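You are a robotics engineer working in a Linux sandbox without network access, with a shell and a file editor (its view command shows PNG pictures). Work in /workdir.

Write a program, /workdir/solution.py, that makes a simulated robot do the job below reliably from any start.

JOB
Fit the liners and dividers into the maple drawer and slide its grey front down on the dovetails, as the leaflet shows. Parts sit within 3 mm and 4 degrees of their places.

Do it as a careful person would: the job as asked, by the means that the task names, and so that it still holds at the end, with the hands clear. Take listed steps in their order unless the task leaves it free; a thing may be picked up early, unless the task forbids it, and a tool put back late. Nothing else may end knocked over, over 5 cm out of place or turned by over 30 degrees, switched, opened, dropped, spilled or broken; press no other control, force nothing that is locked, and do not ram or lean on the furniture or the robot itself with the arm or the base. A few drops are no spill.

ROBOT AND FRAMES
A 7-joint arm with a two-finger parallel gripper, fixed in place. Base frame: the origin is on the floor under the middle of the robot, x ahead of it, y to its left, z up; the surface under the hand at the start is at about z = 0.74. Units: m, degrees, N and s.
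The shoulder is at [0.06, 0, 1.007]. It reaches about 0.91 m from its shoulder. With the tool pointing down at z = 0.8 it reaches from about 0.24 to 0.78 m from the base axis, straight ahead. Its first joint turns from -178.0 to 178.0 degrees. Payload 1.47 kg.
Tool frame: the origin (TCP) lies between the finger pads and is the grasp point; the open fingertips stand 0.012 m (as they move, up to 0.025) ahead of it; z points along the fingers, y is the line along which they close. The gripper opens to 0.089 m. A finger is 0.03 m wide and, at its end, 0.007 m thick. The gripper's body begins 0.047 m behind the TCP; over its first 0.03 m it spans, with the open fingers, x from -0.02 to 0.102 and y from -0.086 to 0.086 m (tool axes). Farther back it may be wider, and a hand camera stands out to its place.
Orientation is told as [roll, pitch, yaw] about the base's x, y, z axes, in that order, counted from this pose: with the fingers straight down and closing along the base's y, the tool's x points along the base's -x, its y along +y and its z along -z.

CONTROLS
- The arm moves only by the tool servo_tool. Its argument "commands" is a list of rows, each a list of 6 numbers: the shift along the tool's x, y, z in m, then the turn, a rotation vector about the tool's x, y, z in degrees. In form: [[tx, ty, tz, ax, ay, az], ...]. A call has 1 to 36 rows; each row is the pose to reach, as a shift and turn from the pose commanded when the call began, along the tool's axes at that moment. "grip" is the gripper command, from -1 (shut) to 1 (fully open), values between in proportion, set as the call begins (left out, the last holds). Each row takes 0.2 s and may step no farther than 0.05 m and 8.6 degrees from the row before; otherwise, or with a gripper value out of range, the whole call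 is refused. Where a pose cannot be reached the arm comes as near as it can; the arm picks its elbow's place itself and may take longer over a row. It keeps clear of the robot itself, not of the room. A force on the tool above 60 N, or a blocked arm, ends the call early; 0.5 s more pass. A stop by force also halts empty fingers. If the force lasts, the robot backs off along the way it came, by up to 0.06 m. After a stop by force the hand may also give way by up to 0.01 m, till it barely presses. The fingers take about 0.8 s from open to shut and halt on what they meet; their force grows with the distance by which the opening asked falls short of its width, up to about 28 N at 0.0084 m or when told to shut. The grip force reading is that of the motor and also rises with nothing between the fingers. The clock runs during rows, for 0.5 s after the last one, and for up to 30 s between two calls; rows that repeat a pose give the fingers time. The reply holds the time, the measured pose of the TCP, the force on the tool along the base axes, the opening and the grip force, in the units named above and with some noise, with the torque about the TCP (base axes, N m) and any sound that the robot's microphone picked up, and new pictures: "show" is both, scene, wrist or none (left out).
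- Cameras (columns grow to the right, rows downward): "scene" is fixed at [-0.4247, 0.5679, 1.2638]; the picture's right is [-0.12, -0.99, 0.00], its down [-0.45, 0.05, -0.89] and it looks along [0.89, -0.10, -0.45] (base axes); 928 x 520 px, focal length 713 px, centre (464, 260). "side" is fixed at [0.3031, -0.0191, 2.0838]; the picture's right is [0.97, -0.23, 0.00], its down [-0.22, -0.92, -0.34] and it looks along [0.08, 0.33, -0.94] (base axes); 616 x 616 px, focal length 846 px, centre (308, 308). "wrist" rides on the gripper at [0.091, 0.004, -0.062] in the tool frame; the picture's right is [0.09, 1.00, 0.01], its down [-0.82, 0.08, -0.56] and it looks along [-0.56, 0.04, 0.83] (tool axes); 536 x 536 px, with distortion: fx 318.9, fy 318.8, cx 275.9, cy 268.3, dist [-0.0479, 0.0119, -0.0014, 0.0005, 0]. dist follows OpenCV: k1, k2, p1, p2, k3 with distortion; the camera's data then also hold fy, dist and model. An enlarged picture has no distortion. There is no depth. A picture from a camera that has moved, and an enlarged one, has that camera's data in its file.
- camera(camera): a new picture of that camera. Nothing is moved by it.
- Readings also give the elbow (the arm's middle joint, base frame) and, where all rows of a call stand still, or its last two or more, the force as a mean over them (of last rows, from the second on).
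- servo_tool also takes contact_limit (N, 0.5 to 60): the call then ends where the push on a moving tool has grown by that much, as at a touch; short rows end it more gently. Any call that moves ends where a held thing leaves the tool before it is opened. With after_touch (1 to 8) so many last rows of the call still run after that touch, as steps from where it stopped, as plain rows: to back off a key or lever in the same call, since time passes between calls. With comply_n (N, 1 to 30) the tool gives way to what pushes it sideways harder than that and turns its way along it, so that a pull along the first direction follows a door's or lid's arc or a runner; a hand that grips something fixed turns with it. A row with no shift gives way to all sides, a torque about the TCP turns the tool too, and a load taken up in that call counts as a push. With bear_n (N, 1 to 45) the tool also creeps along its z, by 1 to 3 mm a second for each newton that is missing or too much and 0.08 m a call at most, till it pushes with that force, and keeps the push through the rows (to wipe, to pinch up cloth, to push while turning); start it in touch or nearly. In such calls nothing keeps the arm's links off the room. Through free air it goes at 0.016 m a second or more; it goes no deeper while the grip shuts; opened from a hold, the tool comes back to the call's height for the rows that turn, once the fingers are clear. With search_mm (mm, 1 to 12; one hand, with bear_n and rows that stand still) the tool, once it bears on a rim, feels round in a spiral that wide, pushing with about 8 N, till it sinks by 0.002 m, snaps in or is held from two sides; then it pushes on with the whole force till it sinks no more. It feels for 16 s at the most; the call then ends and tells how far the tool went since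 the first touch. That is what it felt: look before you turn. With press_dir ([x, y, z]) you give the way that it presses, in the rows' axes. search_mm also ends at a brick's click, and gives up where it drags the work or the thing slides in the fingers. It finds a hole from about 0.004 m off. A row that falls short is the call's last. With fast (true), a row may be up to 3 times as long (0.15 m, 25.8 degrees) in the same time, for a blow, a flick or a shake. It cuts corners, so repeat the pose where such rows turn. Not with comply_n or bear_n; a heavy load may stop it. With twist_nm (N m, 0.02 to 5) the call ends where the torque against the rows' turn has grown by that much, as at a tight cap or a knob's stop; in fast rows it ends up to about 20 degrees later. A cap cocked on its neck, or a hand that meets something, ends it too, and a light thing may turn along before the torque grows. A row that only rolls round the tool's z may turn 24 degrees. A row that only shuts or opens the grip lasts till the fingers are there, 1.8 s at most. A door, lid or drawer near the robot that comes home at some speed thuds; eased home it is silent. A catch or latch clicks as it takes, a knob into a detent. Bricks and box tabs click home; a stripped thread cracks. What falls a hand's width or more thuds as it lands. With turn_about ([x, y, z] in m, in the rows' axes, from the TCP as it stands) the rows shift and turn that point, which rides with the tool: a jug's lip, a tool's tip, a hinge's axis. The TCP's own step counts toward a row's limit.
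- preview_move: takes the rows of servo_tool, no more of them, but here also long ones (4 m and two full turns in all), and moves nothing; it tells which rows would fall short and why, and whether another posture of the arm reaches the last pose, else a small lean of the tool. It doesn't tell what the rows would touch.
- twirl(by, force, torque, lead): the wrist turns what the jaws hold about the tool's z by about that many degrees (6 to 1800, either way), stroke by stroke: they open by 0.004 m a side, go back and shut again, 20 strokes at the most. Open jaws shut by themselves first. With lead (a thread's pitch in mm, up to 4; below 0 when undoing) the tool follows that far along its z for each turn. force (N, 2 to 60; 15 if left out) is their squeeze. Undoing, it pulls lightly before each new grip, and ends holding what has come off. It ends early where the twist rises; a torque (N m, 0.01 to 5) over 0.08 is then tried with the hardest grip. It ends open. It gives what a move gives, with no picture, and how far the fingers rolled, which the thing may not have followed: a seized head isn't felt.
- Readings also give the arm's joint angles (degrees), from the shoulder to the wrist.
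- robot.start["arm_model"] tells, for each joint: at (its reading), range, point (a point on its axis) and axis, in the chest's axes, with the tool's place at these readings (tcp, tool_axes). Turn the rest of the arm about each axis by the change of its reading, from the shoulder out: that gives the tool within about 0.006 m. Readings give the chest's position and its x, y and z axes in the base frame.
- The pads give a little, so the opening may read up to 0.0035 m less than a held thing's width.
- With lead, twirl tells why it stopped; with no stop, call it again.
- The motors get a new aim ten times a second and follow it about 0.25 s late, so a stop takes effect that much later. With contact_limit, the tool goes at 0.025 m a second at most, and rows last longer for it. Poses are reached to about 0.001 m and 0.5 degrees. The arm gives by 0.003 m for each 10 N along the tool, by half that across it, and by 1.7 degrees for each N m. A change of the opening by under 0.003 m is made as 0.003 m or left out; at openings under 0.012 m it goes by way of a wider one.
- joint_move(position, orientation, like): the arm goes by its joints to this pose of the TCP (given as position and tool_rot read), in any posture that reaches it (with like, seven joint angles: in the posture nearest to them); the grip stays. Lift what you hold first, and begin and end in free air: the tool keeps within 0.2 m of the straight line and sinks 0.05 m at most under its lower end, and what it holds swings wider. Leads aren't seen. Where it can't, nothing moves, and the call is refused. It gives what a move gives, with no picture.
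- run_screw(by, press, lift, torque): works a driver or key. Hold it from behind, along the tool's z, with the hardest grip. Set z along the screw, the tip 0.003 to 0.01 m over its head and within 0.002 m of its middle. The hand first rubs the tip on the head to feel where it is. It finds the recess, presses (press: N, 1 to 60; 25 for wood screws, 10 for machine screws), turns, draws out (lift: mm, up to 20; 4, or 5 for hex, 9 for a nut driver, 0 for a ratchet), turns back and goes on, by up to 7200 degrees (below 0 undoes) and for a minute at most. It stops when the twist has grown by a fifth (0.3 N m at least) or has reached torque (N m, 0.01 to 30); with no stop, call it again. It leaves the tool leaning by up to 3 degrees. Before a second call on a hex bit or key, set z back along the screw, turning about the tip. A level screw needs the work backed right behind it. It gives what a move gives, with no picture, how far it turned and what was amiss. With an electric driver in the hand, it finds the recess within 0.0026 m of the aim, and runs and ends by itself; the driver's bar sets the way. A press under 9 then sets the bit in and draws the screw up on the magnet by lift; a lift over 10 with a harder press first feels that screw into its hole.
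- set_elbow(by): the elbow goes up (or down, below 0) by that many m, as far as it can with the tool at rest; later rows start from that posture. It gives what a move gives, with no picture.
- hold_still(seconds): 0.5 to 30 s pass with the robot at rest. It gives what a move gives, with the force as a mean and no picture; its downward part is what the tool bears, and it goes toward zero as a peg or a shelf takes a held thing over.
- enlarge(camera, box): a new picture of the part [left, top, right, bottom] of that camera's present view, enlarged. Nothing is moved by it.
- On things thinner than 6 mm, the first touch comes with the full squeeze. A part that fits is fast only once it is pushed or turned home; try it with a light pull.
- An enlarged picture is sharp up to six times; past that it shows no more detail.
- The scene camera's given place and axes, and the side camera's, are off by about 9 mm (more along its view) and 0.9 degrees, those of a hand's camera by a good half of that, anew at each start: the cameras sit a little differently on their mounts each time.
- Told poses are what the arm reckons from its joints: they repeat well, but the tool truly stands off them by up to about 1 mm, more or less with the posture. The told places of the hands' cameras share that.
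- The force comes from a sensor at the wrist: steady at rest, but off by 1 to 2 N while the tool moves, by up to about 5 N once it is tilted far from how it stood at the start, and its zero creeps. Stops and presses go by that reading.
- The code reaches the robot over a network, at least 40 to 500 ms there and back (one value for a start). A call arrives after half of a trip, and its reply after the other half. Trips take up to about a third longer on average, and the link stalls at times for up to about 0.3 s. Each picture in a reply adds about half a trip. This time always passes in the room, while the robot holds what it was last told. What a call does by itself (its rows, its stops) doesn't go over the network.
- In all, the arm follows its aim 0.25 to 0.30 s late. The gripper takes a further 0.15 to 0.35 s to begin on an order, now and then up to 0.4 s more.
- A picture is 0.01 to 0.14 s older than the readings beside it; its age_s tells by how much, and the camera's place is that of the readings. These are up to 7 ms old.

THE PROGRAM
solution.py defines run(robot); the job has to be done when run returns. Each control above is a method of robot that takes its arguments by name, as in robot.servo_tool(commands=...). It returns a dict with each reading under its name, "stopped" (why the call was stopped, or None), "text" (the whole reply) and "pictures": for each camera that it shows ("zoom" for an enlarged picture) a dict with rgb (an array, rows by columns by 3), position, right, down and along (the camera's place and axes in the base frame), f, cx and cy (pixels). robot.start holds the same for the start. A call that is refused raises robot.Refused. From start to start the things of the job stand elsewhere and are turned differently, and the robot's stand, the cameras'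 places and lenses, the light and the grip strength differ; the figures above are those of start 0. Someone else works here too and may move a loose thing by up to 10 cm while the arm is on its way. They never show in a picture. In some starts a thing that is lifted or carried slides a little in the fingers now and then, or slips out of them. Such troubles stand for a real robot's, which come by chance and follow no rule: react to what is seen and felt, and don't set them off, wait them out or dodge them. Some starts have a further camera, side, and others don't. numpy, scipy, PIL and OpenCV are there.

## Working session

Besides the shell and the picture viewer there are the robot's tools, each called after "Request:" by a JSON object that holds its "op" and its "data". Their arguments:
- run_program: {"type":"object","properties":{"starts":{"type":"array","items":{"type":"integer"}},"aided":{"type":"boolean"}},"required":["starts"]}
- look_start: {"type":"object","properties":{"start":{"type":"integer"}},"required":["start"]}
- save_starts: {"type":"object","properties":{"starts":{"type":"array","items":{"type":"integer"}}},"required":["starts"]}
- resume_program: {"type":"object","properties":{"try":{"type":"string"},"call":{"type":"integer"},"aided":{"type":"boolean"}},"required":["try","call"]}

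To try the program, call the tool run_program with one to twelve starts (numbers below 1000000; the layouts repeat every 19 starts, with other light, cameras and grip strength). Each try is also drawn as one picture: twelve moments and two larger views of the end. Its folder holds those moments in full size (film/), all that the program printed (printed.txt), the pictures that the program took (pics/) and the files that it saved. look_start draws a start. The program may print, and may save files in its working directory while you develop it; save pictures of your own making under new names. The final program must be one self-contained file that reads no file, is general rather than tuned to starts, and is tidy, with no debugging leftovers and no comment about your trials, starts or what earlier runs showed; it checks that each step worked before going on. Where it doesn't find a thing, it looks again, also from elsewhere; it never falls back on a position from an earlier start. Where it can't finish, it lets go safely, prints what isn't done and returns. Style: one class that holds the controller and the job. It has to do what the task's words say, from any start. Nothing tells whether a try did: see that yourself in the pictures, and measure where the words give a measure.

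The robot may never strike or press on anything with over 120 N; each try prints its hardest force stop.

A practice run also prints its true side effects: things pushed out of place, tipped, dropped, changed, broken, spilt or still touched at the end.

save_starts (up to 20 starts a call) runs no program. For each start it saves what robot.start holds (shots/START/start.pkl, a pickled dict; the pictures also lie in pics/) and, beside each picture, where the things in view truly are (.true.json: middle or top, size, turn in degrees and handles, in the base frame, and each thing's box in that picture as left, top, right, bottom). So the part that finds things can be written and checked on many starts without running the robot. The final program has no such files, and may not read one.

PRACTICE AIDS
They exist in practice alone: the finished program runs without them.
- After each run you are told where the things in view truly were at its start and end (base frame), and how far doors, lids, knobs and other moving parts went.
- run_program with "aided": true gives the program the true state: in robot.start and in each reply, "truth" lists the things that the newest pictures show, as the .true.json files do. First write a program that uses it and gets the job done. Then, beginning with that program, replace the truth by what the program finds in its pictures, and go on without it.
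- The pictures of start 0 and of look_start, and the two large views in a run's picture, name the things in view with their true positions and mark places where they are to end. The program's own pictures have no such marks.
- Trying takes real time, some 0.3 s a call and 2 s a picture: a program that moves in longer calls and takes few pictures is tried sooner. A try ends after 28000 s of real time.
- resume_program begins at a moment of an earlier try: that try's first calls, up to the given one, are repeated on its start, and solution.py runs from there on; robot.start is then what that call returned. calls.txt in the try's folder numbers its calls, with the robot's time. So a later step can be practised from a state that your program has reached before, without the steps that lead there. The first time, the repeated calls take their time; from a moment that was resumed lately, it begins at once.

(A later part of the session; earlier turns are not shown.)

View /tmp/ends039.png

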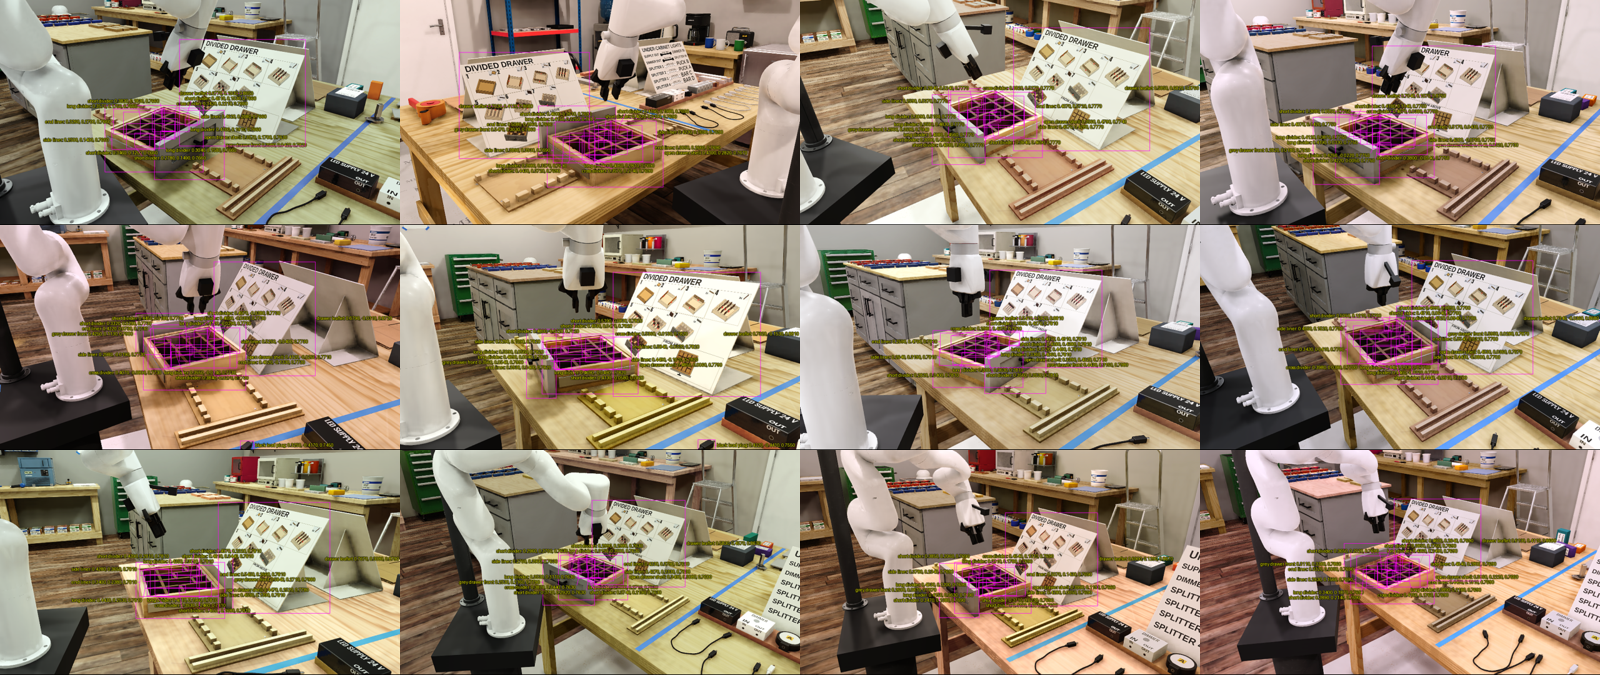

